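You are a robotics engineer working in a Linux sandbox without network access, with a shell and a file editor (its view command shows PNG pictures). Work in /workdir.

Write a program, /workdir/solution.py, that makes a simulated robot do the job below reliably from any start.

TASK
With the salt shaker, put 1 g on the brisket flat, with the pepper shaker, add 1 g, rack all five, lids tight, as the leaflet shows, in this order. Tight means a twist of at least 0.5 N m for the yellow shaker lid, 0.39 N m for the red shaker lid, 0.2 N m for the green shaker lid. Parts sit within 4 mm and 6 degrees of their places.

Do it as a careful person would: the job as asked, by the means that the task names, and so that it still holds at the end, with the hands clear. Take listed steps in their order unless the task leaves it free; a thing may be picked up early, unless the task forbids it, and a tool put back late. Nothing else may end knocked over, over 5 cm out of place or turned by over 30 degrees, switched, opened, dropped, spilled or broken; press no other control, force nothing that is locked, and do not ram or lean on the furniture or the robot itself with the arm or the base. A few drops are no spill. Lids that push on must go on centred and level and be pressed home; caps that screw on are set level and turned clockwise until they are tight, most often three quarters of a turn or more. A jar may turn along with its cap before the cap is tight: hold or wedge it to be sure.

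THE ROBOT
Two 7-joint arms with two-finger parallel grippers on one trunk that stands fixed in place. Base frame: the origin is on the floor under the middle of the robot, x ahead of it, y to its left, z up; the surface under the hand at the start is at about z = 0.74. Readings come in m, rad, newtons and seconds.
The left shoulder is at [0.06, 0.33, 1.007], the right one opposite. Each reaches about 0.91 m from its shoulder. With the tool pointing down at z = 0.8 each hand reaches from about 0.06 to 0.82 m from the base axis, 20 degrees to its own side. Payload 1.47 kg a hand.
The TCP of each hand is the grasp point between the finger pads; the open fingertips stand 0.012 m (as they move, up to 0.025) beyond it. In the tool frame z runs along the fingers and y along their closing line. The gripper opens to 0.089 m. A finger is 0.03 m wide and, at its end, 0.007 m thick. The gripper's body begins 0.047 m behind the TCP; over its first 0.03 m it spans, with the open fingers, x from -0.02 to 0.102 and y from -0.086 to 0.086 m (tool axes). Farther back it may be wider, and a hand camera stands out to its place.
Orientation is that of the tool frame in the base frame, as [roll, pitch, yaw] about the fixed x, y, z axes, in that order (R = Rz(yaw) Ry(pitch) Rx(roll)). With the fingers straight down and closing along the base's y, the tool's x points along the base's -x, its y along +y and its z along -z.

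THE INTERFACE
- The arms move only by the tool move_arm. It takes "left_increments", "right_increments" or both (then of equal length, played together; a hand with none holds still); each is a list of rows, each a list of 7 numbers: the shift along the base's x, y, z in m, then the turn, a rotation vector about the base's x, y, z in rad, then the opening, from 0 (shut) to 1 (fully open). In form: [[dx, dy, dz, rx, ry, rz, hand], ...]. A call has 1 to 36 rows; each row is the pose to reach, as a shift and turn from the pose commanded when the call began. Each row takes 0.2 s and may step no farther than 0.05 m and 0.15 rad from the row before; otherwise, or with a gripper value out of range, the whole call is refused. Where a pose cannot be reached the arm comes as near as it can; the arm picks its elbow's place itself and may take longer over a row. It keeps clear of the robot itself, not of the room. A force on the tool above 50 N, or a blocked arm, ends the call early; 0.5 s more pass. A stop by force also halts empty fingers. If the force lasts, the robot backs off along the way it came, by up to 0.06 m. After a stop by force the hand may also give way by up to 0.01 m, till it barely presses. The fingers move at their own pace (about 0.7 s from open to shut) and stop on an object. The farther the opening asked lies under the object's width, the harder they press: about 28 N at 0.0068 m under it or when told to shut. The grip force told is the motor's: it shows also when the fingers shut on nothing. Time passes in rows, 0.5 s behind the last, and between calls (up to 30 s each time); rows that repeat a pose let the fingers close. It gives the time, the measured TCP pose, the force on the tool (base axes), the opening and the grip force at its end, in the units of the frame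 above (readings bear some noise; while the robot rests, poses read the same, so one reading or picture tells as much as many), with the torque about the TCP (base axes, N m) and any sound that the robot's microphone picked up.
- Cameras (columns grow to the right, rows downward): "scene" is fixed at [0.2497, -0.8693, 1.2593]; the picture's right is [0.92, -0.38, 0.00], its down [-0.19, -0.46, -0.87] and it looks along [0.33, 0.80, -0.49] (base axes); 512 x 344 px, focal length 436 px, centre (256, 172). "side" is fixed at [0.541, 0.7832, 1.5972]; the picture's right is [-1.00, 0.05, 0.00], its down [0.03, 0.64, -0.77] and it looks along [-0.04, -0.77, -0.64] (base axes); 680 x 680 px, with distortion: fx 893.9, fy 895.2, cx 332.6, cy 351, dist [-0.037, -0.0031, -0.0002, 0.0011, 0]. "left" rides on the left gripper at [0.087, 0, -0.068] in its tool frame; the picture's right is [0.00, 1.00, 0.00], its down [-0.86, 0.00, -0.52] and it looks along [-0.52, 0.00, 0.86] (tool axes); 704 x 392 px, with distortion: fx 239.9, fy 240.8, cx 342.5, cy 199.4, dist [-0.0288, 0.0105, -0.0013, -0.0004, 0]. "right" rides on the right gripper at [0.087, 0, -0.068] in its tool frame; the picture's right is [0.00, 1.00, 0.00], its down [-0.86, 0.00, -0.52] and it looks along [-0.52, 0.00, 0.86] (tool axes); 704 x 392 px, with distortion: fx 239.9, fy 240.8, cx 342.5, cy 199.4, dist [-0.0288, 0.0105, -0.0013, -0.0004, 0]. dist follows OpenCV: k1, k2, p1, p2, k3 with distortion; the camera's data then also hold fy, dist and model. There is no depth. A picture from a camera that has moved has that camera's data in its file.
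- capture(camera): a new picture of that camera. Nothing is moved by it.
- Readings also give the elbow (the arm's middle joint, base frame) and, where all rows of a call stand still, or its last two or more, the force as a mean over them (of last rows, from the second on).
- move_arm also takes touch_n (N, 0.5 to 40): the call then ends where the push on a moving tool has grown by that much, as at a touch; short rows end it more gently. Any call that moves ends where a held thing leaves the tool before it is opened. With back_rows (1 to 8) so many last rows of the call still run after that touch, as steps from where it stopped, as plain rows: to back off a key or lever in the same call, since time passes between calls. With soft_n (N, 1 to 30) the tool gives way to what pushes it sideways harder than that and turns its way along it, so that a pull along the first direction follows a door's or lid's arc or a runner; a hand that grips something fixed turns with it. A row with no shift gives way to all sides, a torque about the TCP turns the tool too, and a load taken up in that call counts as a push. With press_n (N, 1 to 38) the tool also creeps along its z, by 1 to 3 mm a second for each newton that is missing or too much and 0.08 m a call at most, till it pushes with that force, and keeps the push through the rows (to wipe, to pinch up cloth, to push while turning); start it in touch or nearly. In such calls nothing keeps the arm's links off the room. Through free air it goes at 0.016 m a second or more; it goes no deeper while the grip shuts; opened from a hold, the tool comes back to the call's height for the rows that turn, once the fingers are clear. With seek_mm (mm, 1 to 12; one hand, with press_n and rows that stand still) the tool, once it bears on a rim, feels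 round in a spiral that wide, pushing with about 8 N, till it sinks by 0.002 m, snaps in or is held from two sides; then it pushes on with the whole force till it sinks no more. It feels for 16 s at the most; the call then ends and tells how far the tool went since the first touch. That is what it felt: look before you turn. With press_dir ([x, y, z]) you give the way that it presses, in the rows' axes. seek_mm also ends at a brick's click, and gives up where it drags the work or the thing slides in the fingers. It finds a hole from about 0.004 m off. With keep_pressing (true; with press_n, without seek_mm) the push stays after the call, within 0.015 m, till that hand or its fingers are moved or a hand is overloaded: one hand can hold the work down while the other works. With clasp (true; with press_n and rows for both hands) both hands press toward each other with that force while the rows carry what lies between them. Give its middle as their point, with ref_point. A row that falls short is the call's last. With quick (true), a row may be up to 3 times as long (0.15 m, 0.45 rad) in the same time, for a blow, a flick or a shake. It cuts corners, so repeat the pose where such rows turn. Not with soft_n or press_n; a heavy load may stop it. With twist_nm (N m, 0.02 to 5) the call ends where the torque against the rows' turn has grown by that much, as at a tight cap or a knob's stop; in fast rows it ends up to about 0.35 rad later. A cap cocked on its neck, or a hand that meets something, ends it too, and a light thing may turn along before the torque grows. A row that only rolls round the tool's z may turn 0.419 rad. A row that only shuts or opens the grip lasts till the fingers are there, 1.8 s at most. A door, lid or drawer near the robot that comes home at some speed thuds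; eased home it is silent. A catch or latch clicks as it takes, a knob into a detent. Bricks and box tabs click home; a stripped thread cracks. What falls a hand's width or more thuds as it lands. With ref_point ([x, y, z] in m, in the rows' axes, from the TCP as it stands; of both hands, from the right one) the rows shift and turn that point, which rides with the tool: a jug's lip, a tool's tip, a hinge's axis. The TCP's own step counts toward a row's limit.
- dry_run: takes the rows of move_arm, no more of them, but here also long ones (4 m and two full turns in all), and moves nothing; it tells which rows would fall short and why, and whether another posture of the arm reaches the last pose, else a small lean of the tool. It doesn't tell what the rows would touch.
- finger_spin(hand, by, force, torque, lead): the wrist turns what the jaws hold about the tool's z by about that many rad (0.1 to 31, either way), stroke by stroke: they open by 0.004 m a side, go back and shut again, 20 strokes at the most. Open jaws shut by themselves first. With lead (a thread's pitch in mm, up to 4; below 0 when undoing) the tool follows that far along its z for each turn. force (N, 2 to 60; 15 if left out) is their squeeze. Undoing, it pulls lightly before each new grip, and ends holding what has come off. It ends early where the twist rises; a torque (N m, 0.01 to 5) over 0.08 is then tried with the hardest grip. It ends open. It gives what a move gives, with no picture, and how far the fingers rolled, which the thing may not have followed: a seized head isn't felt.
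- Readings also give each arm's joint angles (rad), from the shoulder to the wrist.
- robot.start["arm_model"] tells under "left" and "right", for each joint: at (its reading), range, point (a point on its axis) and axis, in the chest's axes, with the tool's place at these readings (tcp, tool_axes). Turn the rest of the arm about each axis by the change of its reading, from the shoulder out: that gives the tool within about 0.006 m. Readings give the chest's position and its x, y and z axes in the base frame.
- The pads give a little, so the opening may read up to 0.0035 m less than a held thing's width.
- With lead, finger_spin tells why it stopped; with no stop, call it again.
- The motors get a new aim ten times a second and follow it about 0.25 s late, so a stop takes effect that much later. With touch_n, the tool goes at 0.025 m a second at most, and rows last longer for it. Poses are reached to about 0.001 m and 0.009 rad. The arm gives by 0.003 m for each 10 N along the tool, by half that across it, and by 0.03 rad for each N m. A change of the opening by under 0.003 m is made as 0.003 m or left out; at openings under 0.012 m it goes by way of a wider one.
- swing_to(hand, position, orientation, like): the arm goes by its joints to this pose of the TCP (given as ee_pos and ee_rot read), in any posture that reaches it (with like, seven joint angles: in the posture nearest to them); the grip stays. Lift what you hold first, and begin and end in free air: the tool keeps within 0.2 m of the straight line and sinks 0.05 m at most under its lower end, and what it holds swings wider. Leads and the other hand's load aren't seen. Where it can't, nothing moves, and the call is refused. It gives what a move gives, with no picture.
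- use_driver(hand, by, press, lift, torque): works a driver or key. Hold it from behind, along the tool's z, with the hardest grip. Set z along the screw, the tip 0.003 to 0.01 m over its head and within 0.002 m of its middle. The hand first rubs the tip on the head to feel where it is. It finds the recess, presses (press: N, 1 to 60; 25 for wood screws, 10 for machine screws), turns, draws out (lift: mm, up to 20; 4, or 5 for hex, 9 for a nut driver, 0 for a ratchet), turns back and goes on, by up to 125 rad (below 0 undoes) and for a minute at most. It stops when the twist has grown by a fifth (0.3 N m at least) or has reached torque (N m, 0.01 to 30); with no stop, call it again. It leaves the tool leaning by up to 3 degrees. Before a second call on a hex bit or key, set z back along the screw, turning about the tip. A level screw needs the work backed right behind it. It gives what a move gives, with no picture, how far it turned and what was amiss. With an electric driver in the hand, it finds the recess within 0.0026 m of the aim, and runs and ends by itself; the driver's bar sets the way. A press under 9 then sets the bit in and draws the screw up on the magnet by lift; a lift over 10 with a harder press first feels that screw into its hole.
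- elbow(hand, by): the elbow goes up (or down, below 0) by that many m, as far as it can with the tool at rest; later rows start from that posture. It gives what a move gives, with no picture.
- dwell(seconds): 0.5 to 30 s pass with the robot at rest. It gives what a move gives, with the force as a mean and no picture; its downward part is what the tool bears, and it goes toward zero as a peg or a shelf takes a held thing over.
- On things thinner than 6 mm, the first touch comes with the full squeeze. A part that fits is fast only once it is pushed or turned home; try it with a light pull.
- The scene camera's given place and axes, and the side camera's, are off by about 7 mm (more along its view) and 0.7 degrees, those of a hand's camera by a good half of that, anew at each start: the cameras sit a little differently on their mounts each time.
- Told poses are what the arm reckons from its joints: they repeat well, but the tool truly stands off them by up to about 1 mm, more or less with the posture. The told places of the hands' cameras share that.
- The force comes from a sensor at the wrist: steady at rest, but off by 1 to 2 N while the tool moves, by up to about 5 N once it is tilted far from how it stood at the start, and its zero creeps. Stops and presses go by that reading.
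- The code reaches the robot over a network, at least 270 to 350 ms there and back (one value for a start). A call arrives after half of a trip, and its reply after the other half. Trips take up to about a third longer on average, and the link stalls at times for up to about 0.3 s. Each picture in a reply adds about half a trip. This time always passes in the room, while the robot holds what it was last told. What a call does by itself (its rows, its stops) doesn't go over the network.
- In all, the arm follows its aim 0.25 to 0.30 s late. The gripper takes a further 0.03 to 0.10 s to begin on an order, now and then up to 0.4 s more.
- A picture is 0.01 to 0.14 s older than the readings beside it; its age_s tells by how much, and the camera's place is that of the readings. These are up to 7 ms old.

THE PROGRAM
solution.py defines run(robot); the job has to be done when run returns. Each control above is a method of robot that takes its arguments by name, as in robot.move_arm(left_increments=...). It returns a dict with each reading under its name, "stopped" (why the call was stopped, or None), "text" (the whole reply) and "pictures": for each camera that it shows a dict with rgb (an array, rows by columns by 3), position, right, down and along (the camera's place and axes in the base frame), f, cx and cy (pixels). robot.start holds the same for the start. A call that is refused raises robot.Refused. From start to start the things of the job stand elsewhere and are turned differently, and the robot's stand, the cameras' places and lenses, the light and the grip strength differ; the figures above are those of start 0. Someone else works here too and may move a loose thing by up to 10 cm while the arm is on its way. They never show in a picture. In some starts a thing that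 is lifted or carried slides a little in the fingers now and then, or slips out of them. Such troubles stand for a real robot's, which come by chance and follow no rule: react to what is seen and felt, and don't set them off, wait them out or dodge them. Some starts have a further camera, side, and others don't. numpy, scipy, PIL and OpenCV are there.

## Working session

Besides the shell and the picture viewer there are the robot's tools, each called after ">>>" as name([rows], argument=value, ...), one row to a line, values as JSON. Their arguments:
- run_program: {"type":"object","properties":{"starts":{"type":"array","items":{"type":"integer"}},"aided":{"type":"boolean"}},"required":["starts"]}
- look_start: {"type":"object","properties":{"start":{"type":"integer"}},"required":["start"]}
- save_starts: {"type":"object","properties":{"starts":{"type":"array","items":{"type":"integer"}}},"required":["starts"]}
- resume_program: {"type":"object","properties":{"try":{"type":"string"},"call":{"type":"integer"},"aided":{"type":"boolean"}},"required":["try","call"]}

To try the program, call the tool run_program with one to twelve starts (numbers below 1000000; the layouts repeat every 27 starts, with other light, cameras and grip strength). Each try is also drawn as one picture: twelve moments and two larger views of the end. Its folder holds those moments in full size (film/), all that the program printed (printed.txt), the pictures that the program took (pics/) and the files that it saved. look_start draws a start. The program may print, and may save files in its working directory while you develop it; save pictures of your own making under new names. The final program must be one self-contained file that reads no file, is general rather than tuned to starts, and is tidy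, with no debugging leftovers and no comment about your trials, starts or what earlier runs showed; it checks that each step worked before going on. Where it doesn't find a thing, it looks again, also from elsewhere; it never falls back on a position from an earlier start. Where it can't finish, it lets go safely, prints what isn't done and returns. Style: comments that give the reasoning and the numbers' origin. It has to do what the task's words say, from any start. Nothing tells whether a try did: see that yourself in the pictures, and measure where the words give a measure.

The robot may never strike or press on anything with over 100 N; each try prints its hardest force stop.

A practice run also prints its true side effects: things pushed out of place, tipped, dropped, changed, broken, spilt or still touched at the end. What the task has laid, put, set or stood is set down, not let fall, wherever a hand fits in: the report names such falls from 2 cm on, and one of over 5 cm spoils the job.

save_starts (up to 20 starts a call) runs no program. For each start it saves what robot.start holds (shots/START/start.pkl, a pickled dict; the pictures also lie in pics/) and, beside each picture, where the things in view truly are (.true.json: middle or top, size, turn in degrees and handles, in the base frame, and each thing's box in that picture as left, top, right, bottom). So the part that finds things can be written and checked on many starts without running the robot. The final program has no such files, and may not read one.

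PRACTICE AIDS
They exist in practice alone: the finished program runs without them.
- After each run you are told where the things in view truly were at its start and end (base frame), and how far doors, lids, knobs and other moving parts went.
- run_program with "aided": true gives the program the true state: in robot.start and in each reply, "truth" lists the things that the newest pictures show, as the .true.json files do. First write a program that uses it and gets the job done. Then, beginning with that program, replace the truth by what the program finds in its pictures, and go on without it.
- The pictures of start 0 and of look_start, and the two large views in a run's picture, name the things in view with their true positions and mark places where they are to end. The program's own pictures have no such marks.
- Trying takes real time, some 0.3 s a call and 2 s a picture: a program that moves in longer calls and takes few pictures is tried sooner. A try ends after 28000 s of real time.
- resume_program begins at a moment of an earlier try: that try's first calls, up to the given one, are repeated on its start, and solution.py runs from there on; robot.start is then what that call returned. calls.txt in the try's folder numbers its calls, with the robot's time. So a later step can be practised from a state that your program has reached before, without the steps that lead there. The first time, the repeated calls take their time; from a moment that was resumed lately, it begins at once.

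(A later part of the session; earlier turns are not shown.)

```bash
cd /workdir && cat src/p3_arm.py src/p4_plan.py
```

```text
# ---------------------------------------------------------------- the arms

ROW_STEP, ROW_TWIST = 0.04, 0.14  # a little under the limits of a row


class Chain:
    """An arm's joints, to tell beforehand which poses it reaches with room to spare."""

    def __init__(self, model, chest):
        self.rest = np.array(model["at"])
        self.points, self.axes = np.array(model["point"]) + chest, unit(np.array(model["axis"]))
        self.tcp = np.array(model["tcp"]) + chest
        self.tool = Rotation.from_matrix(np.array(model["tool_axes"]).T).as_matrix()
        self.low, self.high = np.array(model["range"]).T + [[0.2], [-0.2]]
        # The elbow is straight at 0.4 rad; near there the arm may flip over and jam.
        self.low[3] = 0.78

    def forward(self, joints):
        """TCPs, tool axes and Jacobians for rows of joint angles; a radian weighs as much as 0.3 m."""
        spin, shift = np.tile(np.eye(3), (len(joints), 1, 1)), np.zeros((len(joints), 3))
        points, axes = [], []
        for point, axis, angles in zip(self.points, self.axes, (joints - self.rest).T):
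            points.append(spin @ point + shift)
            axes.append(spin @ axis)
            spin = spin @ turn(angles[:, None] * axis)
            shift = points[-1] - spin @ point
        tcp = spin @ self.tcp + shift
        jacobian = np.concatenate([np.cross(axes, tcp - np.array(points)), 0.3 * np.array(axes)], -1)
        return tcp, spin @ self.tool, jacobian.transpose(1, 2, 0)

    def solve(self, poses):
        """Joint angles for each pose, elbow up, and whether they reach it."""
        positions, frames = (np.array(part) for part in zip(*poses))
        outward = unit((positions - 0.25 * frames[:, :, 2] - self.points[0]) * LEVEL)
        joints = np.tile([0.0, 0.2, 0.0, 1.6, 0.0, 1.2, 0.0], (len(poses), 1))
        joints[:, 0] = azimuth_of(outward) * np.sign(self.axes[0, 2])
        joints[:, 5] -= 1.4 * np.arcsin(np.clip(np.sum(frames[:, :, 2] * outward, 1), -1, 1))
        _, now, jacobian = self.forward(joints)
        joints[:, 6] = np.arctan2(np.sum(np.cross(now[:, :, 0], frames[:, :, 0]) * jacobian[:, 3:, 6] / 0.3, 1),
                                  np.sum(now[:, :, 0] * frames[:, :, 0], 1))
        for count in range(30):
            tcp, now, jacobian = self.forward(joints)
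            error = np.c_[positions - tcp, 0.15 * np.cross(now, frames, axis=1).sum(-1)]
            # The spare joint's worth goes to keeping the elbow over the line from shoulder to wrist.
            tidy = -0.3 * (count < 20) * joints * (np.arange(7) == 2)
            wanted = error / np.maximum(length(error) / 0.12, 1)[:, None] - np.einsum("nij,nj->ni", jacobian, tidy)
            pull = np.linalg.solve(jacobian @ jacobian.transpose(0, 2, 1) + 3e-4 * np.eye(6), wanted[..., None])
            joints = np.clip(joints + tidy + np.einsum("nij,ni->nj", jacobian, pull[..., 0]), self.low, self.high)
        # With the wrist nearly straight, joints 5 and 7 whirl round and run into their ends.
        return joints, (length(error) < 0.0015) & (joints[:, 5] > 0.3)


class Arm:
    """One arm: its moves, its readings and what it holds."""

    def __init__(self, robot, hand):
        self.robot, self.hand, self.reply = robot, hand, robot.start
        self.chain = Chain(robot.start["arm_model"][hand], np.array(robot.start["chest position"]))
        self.shoulder = self.chain.points[0]
        side = np.sign(self.shoulder[1])
        self.rest_pose = self.shoulder * LEVEL + (0.30, 0.22 * side, 1.06), tool_axes(0.5 * side, 0.0)
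        self.resting = False
        self.aim, self.opening = self.pose, FULL_OPEN
        self.load = self.grasp = self.lean = None  # the thing held, its top in the tool frame, the tool's lean to it
        self.way_out = []
        self.gains = self.zero = None

    def reading(self, name):
        return np.array(self.reply[f"{self.hand}_{name}"], float)

    @property
    def pose(self):
        return self.reading("ee_pos"), Rotation.from_euler("xyz", self.reading("ee_rot")).as_matrix()

    @property
    def width(self):
        return float(self.reading("gripper_width"))

    def view(self, mount, reply=None):
        picture = (reply or self.robot.capture(camera=self.hand))["pictures"][self.hand]
        view = View(picture, self.hand, self.pose, self.width, mount, self.gains)
        self.gains = view.gains if self.gains is None else 0.8 * self.gains + 0.2 * view.gains
        return view

    def _increments(self, rows):
        return {f"{self.hand}_increments": [
            [float(v) for v in (*(position - self.aim[0]), *rotvec_of(axes @ self.aim[1].T), opening / FULL_OPEN)]
            for (position, axes), opening in rows]}

    def _check_load(self):
        if self.load:
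            self.load.top = posed(self.grasp, self.pose)
            if self.width < 2 * self.load.radius - 0.010:
                raise Trouble(f"the {self.forget_load().name} slipped out of the fingers")

    def forget_load(self):
        thing, self.load = self.load, None
        thing.held = False
        if not thing.placed:
            thing.top = at_height(thing.top, BENCH + thing.height)
        return thing

    def play(self, rows, **options):
        """Run rows of (pose, opening).  Tells whether a touch ended them; any other stop is Trouble."""
        while rows:
            # A call takes 36 rows, and its turns have to stay under half a turn.
            turns = np.array([length(rotvec_of(pose[1] @ self.aim[1].T)) for pose, _ in rows[:36]])
            count = np.argmax(np.append(turns, np.pi) > 2.9)
            batch, rows = rows[:count], rows[count:]
            self.reply = self.robot.move_arm(**self._increments(batch), **options)
            self.aim, self.opening = batch[-1]
            short = "out of reach" in self.reply["text"]
            if short or self.reply["stopped"]:
                self.aim = self.pose
            self._check_load()
            if short or self.reply["stopped"] and "touch_n" not in options:
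                raise Trouble(f"the {self.hand} arm stopped: {self.reply['stopped'] or 'out of reach'}")
            if self.reply["stopped"]:
                return True
        return False

    def move(self, path, opening=None, step=ROW_STEP, twist=ROW_TWIST, pressing=False, **options):
        """Go through poses in straight lines, resting a row after each leg so that no corner is cut.

        In free air the way is reckoned from the measured pose, which makes up for the servos'
        offset.  While pressing it is reckoned from the last aim, which keeps the push.
        """
        if not pressing:
            self.aim = self.pose
        poses = []
        for start, end in zip([self.aim] + path, path):
            leg = between(start, end, step, twist)
            poses += leg + [end] * (len(leg) > 1 or end is path[-1])
        return self.play([(pose, self.opening if opening is None else opening) for pose in poses], **options)

    def can_follow(self, path):
        """Ask the robot whether it would get along these poses from the posture it is in."""
        self.aim = self.pose
        rows = [(pose, self.opening) for pose in along([self.aim] + path, 0.2, 0.7)]
        return "would fall short" not in self.robot.dry_run(**self._increments(rows))["text"]

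    def grip(self, opening):
        self.play([(self.aim, opening)])

    def swing(self, pose):
        joints, _ = self.chain.solve([pose])
        self.reply = self.robot.swing_to(hand=self.hand, position=pose[0].tolist(), like=joints[0].tolist(),
                                         orientation=Rotation.from_matrix(pose[1]).as_euler("xyz").tolist())
        self.aim = self.pose
        if self.reply["stopped"]:
            raise Trouble(f"the {self.hand} arm stopped: {self.reply['stopped']}")

    def _felt(self, count):
        """Force and moment in the tool's axes, as a mean of so many readings at rest."""
        felt = []
        for k in range(count):
            if k:
                self.reply = self.robot.dwell(seconds=0.5)
            felt.append(np.array([self.reading("ft_force"), self.reading("moment")]) @ self.pose[1])
        return np.mean(felt, axis=0)

    def tare(self, count=1):
        self.zero = self._felt(count)

    def wrench(self, point, count=1):
        """The force on the tool and its moment about a point, as grown since the tare."""
        force, moment = (self._felt(count) - self.zero) @ self.pose[1].T
        return force, moment + np.cross(self.pose[0] - point, force)


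# ---------------------------------------------------------------- choosing how to hold and carry

HOVER = 0.965  # TCP height for travel: the fingertips pass over the skewers
CARRY = CADDY_FLOOR + 0.12  # a carried thing's foot passes 16 mm over the racked lids
ASIDE = 0.07  # from this far back the camera sees past what the hand holds
PINCH = 0.016  # a thing's axis passes the pads this far behind their tips
PLAY = 0.012  # the fingers open this much wider than the thing
AZIMUTH_STEP = 15 * DEG
LEANS = np.array([0, 15, 25, 35, 45, 52]) * DEG
SCREW_LEANS = LEANS[:4]
SIDE_LEANS = np.array([65, 55]) * DEG

# A jar tilted by 14 degrees bears on both sides of its ring (4 mm of play, 22 mm deep).
WEDGE_TILT = 13 * DEG
WEDGE_TWIST = 57 * DEG
# The fingers must close along the tilt, or the lid works out of them; they start ahead of it.
WEDGE_LEAD = 18 * DEG

SHAKING_TILT = 145 * DEG
SHAKING_HEIGHT = MEAT_TOP + 0.14
SHAKING_STROKE = 0.05


@dataclass(eq=False)
class Hold:
    """A way to hold an upright thing at some place, and to come and go."""
    arm: Arm
    thing: Thing
    lean: float
    azimuth: float
    grasp: np.ndarray
    retreat: float
    inserting: bool
    cost: float

    def pose(self, top, rise=0.0, back=0.0):
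        axes = tool_axes(self.azimuth, self.lean)
        return top - axes @ self.grasp + rise * UP - back * heading(self.azimuth), axes

    def route(self, top):
        """Poses from the thing's place up to the travelling height."""
        seat = self.pose(top)
        over = CARRY - (top[2] - self.thing.height)
        hover = self.pose(top, max(over, HOVER - seat[0][2]), self.retreat)
        if self.inserting:
            return [seat, self.pose(top, over), self.pose(top, over, self.retreat), hover]
        tips = posed(hand_points(2 * self.thing.radius), seat)[:, 2].min()
        return [seat, self.pose(top, min(top[2] - tips, 0.045) + 0.014), hover]


def grasp_of(thing, lean, depth=0.018):
    """Where a thing's top is to sit in the tool frame; the pads pinch a shaker `depth` under it."""
    if thing.kind == "lid":
        # The pads' lowest corner stays 2.5 mm over the bench, or reaches 3 mm under a lid on its jar.
        depth = thing.height - PINCH * np.cos(lean) - PAD_HALF * np.sin(lean) + (0.003 if thing.placed else -0.0025)
    return (fingertip(2 * thing.radius) - PINCH) * UP + depth * up_in_tool(lean)


def load_points(thing, grasp, lean):
    return cylinder_points(grasp, thing.radius, thing.height, up_in_tool(lean))


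def tightness(gap):
    """Cost of passing something closely: nothing from 20 mm on, and forbidden under 2 mm."""
    return np.inf if gap < 0.002 else 5 * max(0.0, 1 - gap / 0.02) ** 2


def wedged(pose, top, way, tilt, twist):
    """The pose that holds a racked jar's lid once the jar is tilted that way and the lid twisted."""
    foot = at_height(top, CADDY_FLOOR)
    pose = spun(spun(pose, foot, -twist * UP), foot + 0.02 * way, tilt * np.cross(UP, way))
    return shifted(pose, -0.003 * way * tilt / WEDGE_TILT)  # the foot slides back to the ring's wall


def tipping(meat, lean, azimuth, sense):
    """Poses that roll a tin from upright to mouth down, with its stream aimed at the meat all along."""
    poses = []
    for share in np.linspace(0, 1, 31):
        axes = tool_axes(azimuth, lean + share * (SHAKING_TILT - 2 * lean)) @ turn(sense * share * np.pi * UP)
        height = HOVER + min(1.0, 1.5 * share) * (SHAKING_HEIGHT - HOVER)
        # The grains land 0.095 m along the tin's axis from the fingers.
        poses.append((at_height(meat - 0.095 * axes @ up_in_tool(lean), height), axes))
    return poses


class Planner:
    """Chooses hands, leans and paths that the arms reach and that pass clear of everything."""

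    def __init__(self, scene, arms):
        self.scene, self.arms = scene, arms

    def gap(self, poses, points, ignore=()):
        return self.scene.clearance(np.concatenate([posed(points, pose) for pose in poses]), ignore)

    def holds(self, arm, thing, top, leans, inserting=False, depth=0.018, every=False):
        """The cheaper ways (or every way) for an arm to hold a thing with its top here."""
        radial = azimuth_of(top - arm.shoulder)
        holds = [Hold(arm, thing, lean, radial + k * AZIMUTH_STEP,
                      arm.grasp if arm.load is thing else grasp_of(thing, lean, depth), retreat, inserting,
                      0.12 * abs(k) + 3 * retreat)
                 for lean in leans for k in range(-8, 9) for retreat in ((ASIDE,) if inserting else (0.0, ASIDE))]
        routes = [hold.route(top) for hold in holds]
        joints, reached = arm.chain.solve([pose for route in routes for pose in route])
        reached = reached.reshape(len(holds), -1).all(1)
        elbows = joints[:, 3].reshape(len(holds), -1)
        ignore = (thing, self.scene.host_of(thing)) if inserting or thing.placed else (thing,)
        kept, best = [], dict.fromkeys(leans, np.inf)
        for k in sorted(np.flatnonzero(reached), key=lambda k: holds[k].cost):
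            hold, route = holds[k], routes[k]
            # The wrist is 0.25 m behind the TCP and has to keep away from the trunk.
            if not every and hold.cost > best[hold.lean] + 0.5 or posed(-0.25 * UP, route[-1])[0] < 0.2:
                continue
            upper = route[1:2] + along(route[1:], 0.025, ROW_TWIST)
            hand = hand_points(2 * thing.radius + PLAY)
            gap = min(self.gap(between(route[1], route[0], 0.025, ROW_TWIST) + upper, hand, ignore),
                      self.gap(upper, load_points(thing, hold.grasp, hold.lean), ignore))
            hold.cost += tightness(gap) + 2 * max(0.0, 1.0 - elbows[k].min()) + 3 * max(0.0, elbows[k].max() - 2.6)
            if np.isfinite(hold.cost):
                kept.append(hold)
                best[hold.lean] = min(best[hold.lean], hold.cost)
        return sorted(kept, key=lambda hold: hold.cost)

    def carry(self, arm, load, start, end, ignore=()):
        """A path for a loaded hand: straight if that is clear, else higher or nearer the robot."""
        points = np.concatenate([hand_points(0.05), load])
        for shift in ((0, 0, 0), (0, 0, 0.06), (-0.08, 0, 0.06), (-0.16, 0, 0.0), (-0.16, 0, 0.06)):
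            path = [shifted(start, shift), shifted(end, shift), end] if any(shift) else [end]
            poses = along([start] + path, 0.02, ROW_TWIST)
            needed = min(0.012, self.gap([start, end], points, ignore) - 0.002)
            if self.gap(poses, points, ignore) > needed and arm.chain.solve(poses[::2])[1].all():
                return path
        return None

    def transfer(self, thing, goal, inserting, busy):
        """The best hold to take a thing by so that the same hand can put it at the goal; or None."""
        pairs = []
        for arm in self.arms:
            picks = self.holds(arm, thing, thing.top, LEANS)
            leans = sorted({pick.lean for pick in picks})
            places = self.holds(arm, thing, goal, leans, inserting) if leans else []
            # Upright holds are the surest, and a change of hands takes time.
            pairs += [(pick.cost + place.cost + 3 * pick.lean ** 2 + 0.5 * pick.lean + 0.4 * (arm is not busy)
                       + 0.2 * abs(pick.azimuth - place.azimuth), pick, place)
                      for pick, place in product(picks, places)
                      if pick.lean == place.lean and abs(pick.azimuth - place.azimuth) < 2.4]
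        for _, pick, place in sorted(pairs, key=lambda pair: pair[0])[:12]:
            if self.carry(pick.arm, load_points(thing, pick.grasp, pick.lean), pick.route(thing.top)[-1],
                          place.route(goal)[-1], (thing,)):
                return pick
        return None

    def placing(self, arm, goal, inserting):
        """The best hold for the arm's load at the goal and the path to its hovering pose; or None."""
        now = azimuth_of(np.cross(UP, arm.pose[1][:, 1]))
        holds = self.holds(arm, arm.load, goal, [arm.lean], inserting)
        for hold in sorted(holds, key=lambda hold: hold.cost + 0.2 * abs(wrap(hold.azimuth - now)))[:8]:
            route = hold.route(goal)
            path = self.carry(arm, load_points(arm.load, arm.grasp, arm.lean), arm.pose, route[-1])
            if path and arm.can_follow(path + route[::-1]):
                return hold, path
        return None

    def room_at(self, thing, spot):
        """The gap that would be left round a thing standing here."""
        return self.scene.clearance(at_height(spot, BENCH + 0.005)[None], (thing,)) - thing.radius

    def free_spots(self, thing, near):
        """Places for a thing's top where it would stand apart from all else, the near and roomy first."""
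        spots = [np.array([x, y, BENCH + thing.height])
                 for x, y in product(np.arange(0.42, 0.70, 0.025), np.arange(-0.3, 0.31, 0.025))]
        rooms = [self.room_at(thing, spot) for spot in spots]
        costs = [length((spot - near) * LEVEL) + 8 * max(0.0, 0.04 - room) for spot, room in zip(spots, rooms)]
        return [spots[k] for k in np.argsort(costs) if rooms[k] > 0.015]

    def side_hold(self, tin, top):
        """The best hold on the side of a tin standing here from which it can be tipped; or None."""
        arm = min(self.arms, key=lambda arm: length(arm.shoulder - self.scene.meat))
        holds = [hold for hold in self.holds(arm, tin, top, SIDE_LEANS, depth=0.045, every=True) if hold.cost < 3.2]
        holds.sort(key=lambda hold: hold.cost + 6 * (SIDE_LEANS[0] - hold.lean))
        return next((hold for hold in holds[:6]
                     if any(self.seasonings(arm, tin, hold.grasp, hold.lean, hold.route(top)[-1]))), None)

    def seasonings(self, arm, tin, grasp, lean, start):
        """Ways to season from this pose: the path over the meat, and the poses that tip the tin there."""
        load = load_points(tin, grasp, lean)
        # Held across the arm's line, the wrist stays bent and has its half turn to give.
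        side = np.sign(np.cross(start[0] - arm.shoulder, start[1][:, 2])[2])
        for across in (60, 45, 75, 90):
            azimuth = azimuth_of(self.scene.meat - arm.shoulder) + side * across * DEG
            poses = tipping(self.scene.meat, lean, azimuth, side)
            if (self.gap(poses[::2], np.concatenate([hand_points(0.05), load]), (tin,)) > 0.015
                    and arm.chain.solve(poses[::3])[1].all()):
                path = self.carry(arm, load, start, poses[0], (tin,))
                if path:
                    yield path, poses

    def screwing(self, lid):
        """How to screw a racked jar's lid down; or None.

        Gives the hold to wedge the jar by, the azimuths between which strokes can run, and
        the way to tilt the jar.
        """
        options = []
        for arm in self.arms:
            holds = self.holds(arm, lid, lid.top, SCREW_LEANS, every=True)
            for lean in SCREW_LEANS:
                fan = {round((hold.azimuth - holds[0].azimuth) / AZIMUTH_STEP): hold
                       for hold in holds[::-1] if hold.lean == lean}
                for (k, hold), side in product(fan.items(), (1, -1)):
                    low = high = k
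                    while high - low < 10 and (low - 1 in fan or high + 1 in fan):
                        low, high = (low - 1, high) if low - 1 in fan and (k - low < 5 or high + 1 not in fan) else (
                            low, high + 1)
                    way = heading(hold.azimuth + side * np.pi / 2 - WEDGE_LEAD)
                    # The wedging push meets the bench 0.08 m from the jar; the caddy must not tip.
                    support = sum(self.scene.beside_caddy(lid.top + way * np.arange(0.005, 0.09, 0.01)[:, None]) < 0)
                    if high - low >= 2 and support >= 5:
                        cost = 0.5 * hold.cost + 2.5 * lean + 0.4 * (9 - support) + 8 / (high - low)
                        options.append((cost, hold, (fan[high].azimuth, fan[low].azimuth), way))
        best, least = None, np.inf
        for cost, hold, span, way in sorted(options, key=lambda option: option[0]):
            if cost >= least:
                break
            poses = [wedged(hold.pose(lid.top), lid.top, way, tilt, twist)
                     for tilt in (0.0, 1.15 * WEDGE_TILT) for twist in np.linspace(0, WEDGE_TWIST, 4)]
            points = np.concatenate([hand_points(2 * lid.radius), load_points(lid, hold.grasp, hold.lean)])
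            cost += tightness(self.gap(poses, points, (lid, self.scene.host_of(lid))))
            if cost < least and hold.arm.chain.solve(poses)[1].all():
                best, least = (hold, span, way), cost
        return best

    def can_swing(self, arm, pose):
        """Does the hand pass well clear of everything if the joints go straight to this pose?"""
        joints = np.linspace(arm.reading("joint angles"), arm.chain.solve([pose])[0][0], 16)
        poses = list(zip(*arm.chain.forward(joints)[:2]))
        return self.scene.room is None or self.gap(poses, hand_points(FULL_OPEN)) > 0.025

    @staticmethod
    def viewpoint(arm, point, azimuths, distance, lean):
        """The first pose within reach that looks at a point along one of these azimuths; or None."""
        poses = [(at_height(point - distance * heading(azimuth), 1.0), tool_axes(azimuth, lean))
                 for azimuth in azimuths]
        return next((pose for pose, reached in zip(poses, arm.chain.solve(poses)[1]) if reached), None)
```

```bash
cd /workdir && cat src/p5_job.py
```

```text
# ---------------------------------------------------------------- the job

# Weighed over many strokes, one stroke gives 0.19 g of salt or 0.10 g of pepper; tipping the
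# tin adds half a stroke's worth.
STROKES_A_GRAM = {"white": 6, "black": 11}
TIGHT = {"yellow": 0.5, "red": 0.39, "green": 0.2}  # N m, from the task

# A hand that is aimed into something fixed pushes with about this many N for each m.
STIFFNESS = 1150.0
# The thread has a 3 mm pitch and seats within a turn and a half.
PITCH = 0.003
RUN_DOWN = 600 * DEG

# Where each hand looks at the bench from: TCP, azimuth, lean.  At a lean of 31 degrees the
# camera looks straight down.  The upright poses turn it right round, which calibrates it.
SURVEY = {"left": [((0.50, 0.30, 1.02), 0, 31), ((0.68, 0.20, 1.00), -10, 31), ((0.52, 0.05, 1.00), -30, 31),
                   ((0.60, 0.12, 0.99), -110, 0), ((0.62, 0.17, 0.99), 70, 0)],
          "right": [((0.42, -0.40, 1.03), 0, 31), ((0.62, -0.36, 1.02), 0, 31), ((0.64, -0.12, 1.00), 20, 31),
                    ((0.46, -0.07, 1.00), 35, 31), ((0.58, -0.15, 0.99), -70, 0), ((0.58, -0.15, 0.99), 110, 0)]}


def drawn_in(pose):
    """A pose brought to where nothing tall stands, so that the arm can swing from it."""
    return np.array([min(pose[0][0], 0.6), pose[0][1], max(pose[0][2], 1.0)]), pose[1]


class Job:
    """The steps of the task, and the skills that they share."""

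    def __init__(self, robot):
        self.robot = robot
        self.arms = [Arm(robot, hand) for hand in HANDS]
        self.scene = Scene()
        self.planner = Planner(self.scene, self.arms)
        self.busy = None  # the arm that last worked
        self.strokes_owed = dict(STROKES_A_GRAM)
        self.fastened = set()

    # ------------------------------------------------ going about and looking

    def swing(self, arm, pose):
        arm.resting, self.scene.open_tracks = False, {}
        if self.planner.can_swing(arm, pose):
            arm.swing(pose)
            return
        arm.move([drawn_in(arm.pose)])
        arm.swing(drawn_in(pose))
        arm.move([pose])

    def park(self, arm):
        if not arm.resting:
            self.swing(arm, arm.rest_pose)
            arm.resting = True

    def travel(self, arm, pose):
        """Bring an empty hand to a pose, with the other one out of its way."""
        for other in self.arms:
            if other is not arm:
                self.park(other)
        self.swing(arm, pose)
        self.busy = arm

    def survey(self, views=(), doubtful=None):
        """Look over the whole bench and find everything; a doubtful part may be placed or not."""
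        views = list(views)
        for sidestep in ((0.0, 0.0, 0.0), (-0.06, 0.05, 0.03)):
            for arm in self.arms:
                for place, azimuth, lean in SURVEY[arm.hand]:
                    self.travel(arm, (np.add(place, sidestep), tool_axes(azimuth * DEG, lean * DEG)))
                    arm.move([arm.aim], FULL_OPEN)  # lets the arm settle for the picture
                    views.append(arm.view(self.scene.mounts[arm.hand]))
            missing = self.scene.take_in(views)
            if missing and doubtful and doubtful.placed:
                doubtful.placed = False
                missing = self.scene.take_in(views)
                doubtful.placed = bool(missing)
            if not missing:
                return
        raise Trouble("not found standing upright: " + ", ".join(missing))

    def look(self, arm):
        """Take a picture.  Gives the things seen, and whether anything has been moved."""
        view = arm.view(self.scene.mounts[arm.hand])
        before = {thing: thing.top for thing in self.scene.exposed()}
        seen = self.scene.watch(view)
        if arm.load:
            self.see_load(arm, view)
        return seen, any(length(thing.top - top) > 0.012 for thing, top in before.items())

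    @staticmethod
    def see_load(arm, view):
        """Measure where the held thing sits in the fingers; it may have slid."""
        thing, (position, axes) = arm.load, arm.pose
        axis = axes @ up_in_tool(arm.lean)
        top, match, visible = fit_top(view, thing, thing.top, view.clear, axis, reaches=(6.0, 3.0, 2.0))
        slid, slid_match, _ = max(
            (fit_top(view, thing, thing.top - drop * axis, view.clear, axis, np.eye(3), (8.0, 4.0, 2.0))
             for drop in (0.0, 0.005, 0.010, 0.016)), key=lambda fit: fit[1])
        # Its size tells its depth only to a millimetre or two.
        if slid_match > match + 0.1 or slid_match >= match and abs(slid[2] - top[2]) > 0.003:
            top, match = slid, slid_match
        if match > 0.75 and visible > 0.5:
            thing.top, arm.grasp = top, (top - position) @ axes

    # ------------------------------------------------ taking and putting

    def reach_for(self, thing, plan):
        """Bring open fingers round a thing, looking on the way; `plan` chooses the hold."""
        for _ in range(4):
            hold = plan()
            if hold is None:
                raise Trouble(f"no hand gets at the {thing.name}")
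            arm = hold.arm
            self.travel(arm, hold.route(thing.top)[-1])
            arm.move([hold.route(thing.top)[-1]], FULL_OPEN)
            seen, moved = self.look(arm)
            if thing not in seen:
                raise Trouble(f"the {thing.name} is not where it was")
            if moved:
                continue
            _, above, hover = hold.route(thing.top)
            arm.way_out = [hover]
            arm.move([above], 2 * thing.radius + PLAY)
            seen, moved = self.look(arm)
            if not moved and thing not in seen:
                # Either it has just gone, or it shows badly from so near.
                arm.move([hover])
                seen, moved = self.look(arm)
                moved |= thing not in seen
                if not moved:
                    arm.move([above])
            if not moved:
                route = hold.route(thing.top)
                arm.way_out = route[1:]
                if not arm.move([shifted(route[1], -0.005 * UP), route[0]], step=0.005, touch_n=4):
                    self.scene.open_tracks = {}
                    return hold
            self.leave(arm)
        raise Trouble(f"the fingers did not get round the {thing.name}")

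    @staticmethod
    def leave(arm):
        """Go the arm's way out, from its nearest pose on."""
        path, arm.way_out = arm.way_out, []
        if path:
            position, axes = arm.pose
            nearest = np.argmin([length(p - position) + 0.1 * length(rotvec_of(r @ axes.T)) for p, r in path])
            arm.move(path[nearest:])

    @staticmethod
    def pinch(arm, thing):
        arm.grip(0.0)
        if abs(arm.width - 2 * thing.radius) > 0.007:
            raise Trouble(f"the fingers shut to {arm.width:.3f} m, which is not the {thing.name}")

    def take(self, thing, plan):
        """Pick a thing up and bring it to the travelling height; returns the arm."""
        arm = self.reach_for(thing, plan).arm
        self.pinch(arm, thing)
        position, axes = arm.pose
        arm.grasp = (thing.top - position) @ axes * (1, 0, 1)  # the fingers centre it between them
        arm.lean = np.arctan2(axes[2, 0], -axes[2, 2])
        arm.load, thing.held, thing.stood = thing, True, thing.top
        self.leave(arm)
        self.look(arm)
        return arm

    def let_go(self, arm):
        arm.aim = arm.pose
        opening = 2 * arm.load.radius + PLAY
        arm.forget_load()
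        arm.grip(opening)
        self.scene.open_tracks = {}
        self.leave(arm)

    def set_down(self, arm, spots):
        """Stand the load on the bench, at the first of these places that it can be brought to."""
        for spot in spots[:12]:
            plan = self.planner.room_at(arm.load, spot) > 0.003 and self.planner.placing(arm, spot, False)
            if not plan:
                continue
            hold, path = plan
            route = hold.route(spot)
            arm.move(path)
            if self.look(arm)[1]:
                return self.set_down(arm, spots)
            hold.grasp, arm.way_out = arm.grasp, route[1:]
            arm.move([route[1]])
            touched = arm.move([hold.pose(spot, -0.008)], step=0.005, touch_n=3)
            # A thing that has slid in the fingers touches a few mm early; a lid under it, 17 mm.
            if touched and arm.load.top[2] < spot[2] + 0.012:
                return self.let_go(arm)
            self.leave(arm)
        raise Trouble(f"found no place to stand the {arm.load.name}")

    def shift(self, thing, spots):
        """Move a thing to where it is easier to get at."""
        def plan():
            return next(filter(None, (self.planner.transfer(thing, spot, False, self.busy) for spot in spots[:4])), None)

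        self.set_down(self.take(thing, plan), spots)

    def take_for_seat(self, thing):
        """Take a part by a hold that serves at its seat, by way of the bench's middle if none does."""
        def plan():
            return self.planner.transfer(thing, self.scene.seat_of(thing), True, self.busy)

        if not plan():
            self.shift(thing, self.planner.free_spots(thing, np.array([0.52, 0.0, BENCH])))
        return self.take(thing, plan)

    def line_up(self, arm):
        """Carry the load to just short of its seat, and look at both from there; returns the hold."""
        thing, host = arm.load, self.scene.host_of(arm.load)
        for _ in range(4):
            plan = self.planner.placing(arm, self.scene.seat_of(thing), True)
            if plan is None:
                raise Trouble(f"the {thing.name} cannot be brought to its seat")
            hold, path = plan
            aside, hover = hold.route(self.scene.seat_of(thing))[2:]
            arm.move(path + [hover])
            seen, moved = self.look(arm)
            if not moved and hover[0][2] > aside[0][2] + 0.02:
                arm.way_out = [hover]
                arm.move([aside, aside])
                near, moved = self.look(arm)
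                seen += near
            if moved:
                self.leave(arm)
            elif host in seen or host.kind == "ring" and any(t.kind == "ring" or t.placed for t in seen):
                hold.grasp = arm.grasp
                return hold
            else:
                break
        raise Trouble(f"the {host.name} is not where it was")

    def insert(self, arm):
        """Lower a shaker into its ring or a lid over its shaker, feeling for the middle."""
        hold, thing = self.line_up(arm), arm.load
        seat = self.scene.seat_of(thing)
        # The rims meet this far above the seat, and a lid rests on its thread or bead 4 mm above it.
        rim, sunk = (RING_TOP - CADDY_FLOOR, 0.006) if thing.kind == "shaker" else (0.0135, 0.0085)
        route = hold.route(seat)
        arm.way_out = [route[1], route[-1]]
        arm.move([route[1], hold.pose(seat, rim + 0.006)])
        for _ in range(9):
            arm.move([hold.pose(seat, rim + 0.004)])
            arm.tare()
            arm.move([hold.pose(seat, rim + 0.002), hold.pose(seat, -0.005)], step=0.003, touch_n=3)
            if thing.top[2] > seat[2] + sunk:
                arm.move([shifted(arm.aim, -0.004 * UP)], pressing=True)
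            if thing.top[2] < seat[2] + sunk:
                return hold
            # It stands on the rim, and the moment tells on which side.  A lid has to go
            # towards that side, a shaker away from it.
            _, moment = arm.wrench(thing.top - thing.height * UP, 2)
            arm.move([shifted(arm.pose, 0.004 * UP)], pressing=True)
            seat = seat + 0.001 * unit(np.cross(UP, moment)) * (1 if thing.kind == "lid" else -1)
        raise Trouble(f"the {thing.name} does not go down onto its seat")

    def leave_seated(self, arm):
        """Let go of a part at its seat, and see that it stays there."""
        thing = arm.load
        thing.placed = True
        if thing.kind == "shaker" or thing in self.fastened:
            thing.top = at_height(thing.top, self.scene.seat_of(thing)[2])
        self.let_go(arm)
        if thing not in self.look(arm)[0] or length((thing.top - self.scene.host_of(thing).top) * LEVEL) > 0.006:
            raise Trouble(f"the {thing.name} does not show at its seat")

    # ------------------------------------------------ the steps

    def season(self, colour):
        """Shake a gram out of a tin over the brisket, and stand the tin back."""
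        tin = self.scene.things["shaker", colour]
        if not self.strokes_owed[colour]:
            return
        if not self.planner.side_hold(tin, tin.top):
            self.shift(tin, [spot for spot in self.planner.free_spots(tin, tin.top)[:30]
                             if self.planner.side_hold(tin, spot)])
        arm = self.take(tin, lambda: self.planner.side_hold(tin, tin.top))
        place = tin.stood
        for _ in range(3):
            plans = self.planner.seasonings(arm, tin, arm.grasp, arm.lean, arm.pose)
            path, poses = next((plan for plan in plans if arm.can_follow(plan[0] + plan[1][::3])), (None, None))
            if not path:
                raise Trouble("the brisket is out of reach")
            arm.move(path)
            if self.meat_stays(arm):
                break
        arm.way_out = poses[::-1]
        arm.play([(pose, 0.0) for pose in poses + poses[-1:]])
        # Up and down as fast as rows go; each end is repeated so that the stroke is whole.
        stroke = [(shifted(poses[-1], SHAKING_STROKE * UP), 0.0)] * 2 + [(poses[-1], 0.0)] * 2
        while self.strokes_owed[colour]:
            count = min(6, self.strokes_owed[colour])
            self.strokes_owed[colour] -= count
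            arm.play(stroke * count, quick=True)
        self.leave(arm)
        self.set_down(arm, [place] + self.planner.free_spots(tin, place))

    def meat_stays(self, arm):
        """The tin hides the meat from its own hand, so the other hand checks that it is still there."""
        other = next(a for a in self.arms if a is not arm)
        side = np.sign(arm.shoulder[1])
        pose = self.planner.viewpoint(other, self.scene.meat, side * DEG * np.array([90, 75, 60]), 0.32, 50 * DEG)
        if pose is None:
            return True
        self.swing(other, pose)
        view = other.view(self.scene.mounts[other.hand])
        self.park(other)
        meat = meat_sighting(view, view.clear_above(MEAT_TOP, self.scene.parts()))
        # From so low a viewpoint its middle is only good to 25 mm.
        if meat is None or length(meat - self.scene.meat) < 0.035:
            return True
        self.scene.meat = meat
        return False

    def rack(self, colour):
        shaker = self.scene.things["shaker", colour]
        if not shaker.placed:
            arm = self.take_for_seat(shaker)
            self.insert(arm)
            self.leave_seated(arm)

    def press_lid(self, colour):
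        """Put a tin's lid on and press it until it clicks."""
        lid = self.scene.things["lid", colour]
        if not lid.placed:
            arm = self.take_for_seat(lid)
            self.insert(arm)
        elif lid in self.fastened:
            return
        else:
            arm = self.take_hold_of_seated(lid)
        rest, give = arm.aim, np.zeros(3)
        # It clicks at 11 to 14 N; the pads begin to slip at 30 N.
        for push in (8, 14, 18, 22, 26):
            give += (arm.wrench(lid.top)[0] - push * UP) / STIFFNESS
            arm.move([shifted(rest, give)], step=0.004, pressing=True)
            if "snap" in arm.reply["text"]:
                self.fastened.add(lid)
                break
        arm.move([arm.pose], step=0.005, pressing=True)
        self.leave_seated(arm)
        if lid not in self.fastened:
            raise Trouble(f"the {lid.name} did not click")

    def take_hold_of_seated(self, lid):
        def plan():
            holds = [hold for arm in self.arms for hold in self.planner.holds(arm, lid, lid.top, LEANS)]
            return min(holds, key=lambda hold: hold.cost + 3 * hold.lean, default=None)

        hold = self.reach_for(lid, plan)
        arm = hold.arm
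        self.pinch(arm, lid)
        arm.tare()
        arm.load, arm.grasp, arm.lean, lid.held = lid, hold.grasp, hold.lean, True
        return arm

    def screw_lid(self, colour):
        """Put a jar's lid on, run it down its thread and tighten it."""
        lid = self.scene.things["lid", colour]
        if not lid.placed:
            arm = self.take_for_seat(lid)
            self.insert(arm)
            self.leave_seated(arm)
        plans = []

        def plan():
            plans[:] = [self.planner.screwing(lid)]
            return plans[0] and plans[0][0]

        # The goal lies 15 % and the sensor's noise above what the task asks.
        goal, best, turns = 1.15 * TIGHT[colour] + 0.02, 0.0, RUN_DOWN
        for _ in range(4):
            hold = self.reach_for(lid, plan)
            _, span, way = plans[0]
            self.run_down(hold, span, turns)
            best = max(best, self.tighten(hold, way, goal))
            lid.top = at_height(lid.top, self.scene.seat_of(lid)[2])
            self.leave(hold.arm)
            if best >= goal:
                break
            turns = RUN_DOWN / 2 if best < 0.15 else 0.0  # under 0.15 N m it has not met its seat yet
        if best < 1.06 * TIGHT[colour]:
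            raise Trouble(f"the {lid.name} took only {best:.2f} N m")
        self.fastened.add(lid)

    def press_down(self, arm, pose, push):
        """Push straight down from a pose; returns the offset of the aim that does it.

        The arm gives slantwise, so the sideways force is measured and taken out.
        """
        give = -push * UP / STIFFNESS
        arm.move([shifted(pose, give)], step=0.005, pressing=True)
        return give + (arm.wrench(pose[0])[0] - push * UP) / STIFFNESS

    def run_down(self, hold, span, total):
        """Turn a lid clockwise in strokes, pressing so that its thread takes and the jar stands still."""
        arm, lid, azimuth = hold.arm, hold.thing, hold.azimuth
        loose = 2 * lid.radius + 0.008

        def arc(start, end):
            azimuths = np.linspace(start, end, int(abs(end - start) / ROW_TWIST) + 2)
            return [replace(hold, azimuth=a).pose(lid.top) for a in azimuths]

        give = None
        while total > 0:
            end = max(span[1], span[0] - max(total, 0.5))
            arm.play([(pose, loose) for pose in arc(azimuth, span[0])])
            stroke = arc(span[0], end)
            arm.move(stroke[:1])
            if give is None:
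                arm.tare()
            self.pinch(arm, lid)
            if give is None:
                give = self.press_down(arm, stroke[0], 9.0)
            arm.play([(shifted(stroke[0], give / 2), 0.0)] * 2
                     + [(shifted(pose, give - UP * PITCH * k * ROW_TWIST / (2 * np.pi)), 0.0)
                        for k, pose in enumerate(stroke)] + [(stroke[-1], 0.0)] * 3 + [(stroke[-1], loose)])
            total, azimuth = total - (span[0] - end), end
        arm.play([(pose, loose) for pose in arc(azimuth, hold.azimuth)])

    def tighten(self, hold, way, goal):
        """Twist a lid with its jar wedged in the ring; returns the greatest twist that it bore.

        Upright, the jar turns along from 0.1 N m on.  Pressed with 10 N and tilted against
        its ring with 5 N, it holds 0.7 N m; from 7 N on the caddy would slide.
        """
        arm, lid = hold.arm, hold.thing
        start = hold.pose(lid.top)
        arm.move([start])
        self.pinch(arm, lid)
        arm.tare(3)
        upright = give = self.press_down(arm, start, 10.0)
        axis = turn(WEDGE_TILT * np.cross(UP, way)) @ UP
        twist, torques, best = 0.0, [0.0], 0.0
        for _ in range(28):
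            arm.move([shifted(wedged(start, lid.top, way, WEDGE_TILT, twist), give)], step=0.005, twist=0.07,
                     pressing=True)
            force, moment = arm.wrench(posed(hold.grasp, arm.pose))
            torques.append(moment @ axis)
            best = max(best, np.mean(torques[-2:]))  # one reading is good to 0.02 N m
            if best >= goal or twist >= WEDGE_TWIST:
                break
            lack = 5.0 * way - 10.0 * UP + force
            give = give + 0.9 * lack / STIFFNESS
            if lack @ way < 1.5:
                twist += 0.06
        # Ease the twist and the wedge, stand the jar up still pressed, and only then unload it.
        twist -= 0.03
        arm.move([shifted(wedged(start, lid.top, way, WEDGE_TILT, twist), give - 5.0 * way / STIFFNESS),
                  shifted(wedged(start, lid.top, way, 0.0, twist), upright), wedged(start, lid.top, way, 0.0, twist)],
                 step=0.005, twist=0.05, pressing=True)
        arm.grip(2 * lid.radius + 0.008)
        arm.way_out = [shifted(arm.aim, 0.035 * UP)] + hold.route(lid.top)[-1:]
        return best

    def check_rack(self):
        """See from above that all five lids sit over their rings."""
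        unseen = {self.scene.things["lid", colour] for colour in COLOURS}
        middle = at_height(self.scene.caddy, BENCH)
        for arm in sorted(self.arms, key=lambda arm: arm is not self.busy):
            pose = self.planner.viewpoint(arm, middle, [azimuth_of(middle - arm.shoulder)], 0.1, 31 * DEG)
            if pose and unseen:
                self.travel(arm, pose)
                arm.move([pose], FULL_OPEN)
                unseen -= {lid for lid in self.look(arm)[0]
                           if length((lid.top - ring_top(self.scene.caddy, lid.colour)) * LEVEL) < 0.006}
        if unseen:
            raise Trouble("not seen in the rack: " + ", ".join(lid.name for lid in unseen))

    # ------------------------------------------------ order and recovery

    def clear_hands(self):
        """Stand down whatever is held, and lift the hands off the work."""
        for arm in self.arms:
            if arm.load and arm.load.placed:
                arm.forget_load()
            if not arm.load and arm.opening < arm.width - 0.003:
                arm.aim = arm.pose
                arm.grip(min(arm.width + PLAY, FULL_OPEN))
            self.leave(arm)
            if arm.load:
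                self.set_down(arm, self.planner.free_spots(arm.load, arm.load.top))

    def steps(self):
        """What is to be done, in order: (name, action, the part that it places)."""
        def part(kind, colour):
            return self.scene.things[kind, colour]

        return ([(f"{SPICE[c]} on the brisket", partial(self.season, c), None) for c in ("white", "black")]
                + [(f"rack the {SPICE[c]}", partial(self.rack, c), part("shaker", c)) for c in JARS]
                + [(f"screw on the {c} lid", partial(self.screw_lid, c), part("lid", c)) for c in JARS]
                + [(f"rack the {SPICE[c]}", partial(self.rack, c), part("shaker", c)) for c in TINS]
                + [(f"press on the {c} lid", partial(self.press_lid, c), part("lid", c)) for c in TINS]
                + [("the last check", self.check_rack, None)])

    def attempt(self, action, part):
        """Run a step; after trouble clear the hands, look over the bench afresh and run it again."""
        for tries_left in range(4, -1, -1):
            try:
                if tries_left < 4:
                    self.clear_hands()
                    self.survey(doubtful=part)
                return action()
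            except (Trouble, self.robot.Refused) as trouble:
                print(f"Trouble: {trouble}")
                if not tries_left or str(trouble).startswith("not found"):
                    raise

    def run(self):
        steps = self.steps()
        try:
            self.survey([arm.view(self.scene.mounts[arm.hand], self.robot.start) for arm in self.arms])
            while steps:
                self.attempt(*steps[0][1:])
                steps.pop(0)
        except (Trouble, self.robot.Refused) as trouble:
            print(f"Stopped, {trouble}.  Not done: {', '.join(name for name, _, _ in steps)}.")
        else:
            print("Seasoned, racked and capped.")
        for tidy in [self.clear_hands] + [partial(self.park, arm) for arm in self.arms]:
            try:
                tidy()
            except (Trouble, self.robot.Refused) as trouble:
                print(f"While clearing the hands: {trouble}")


def run(robot):
    Job(robot).run()
```

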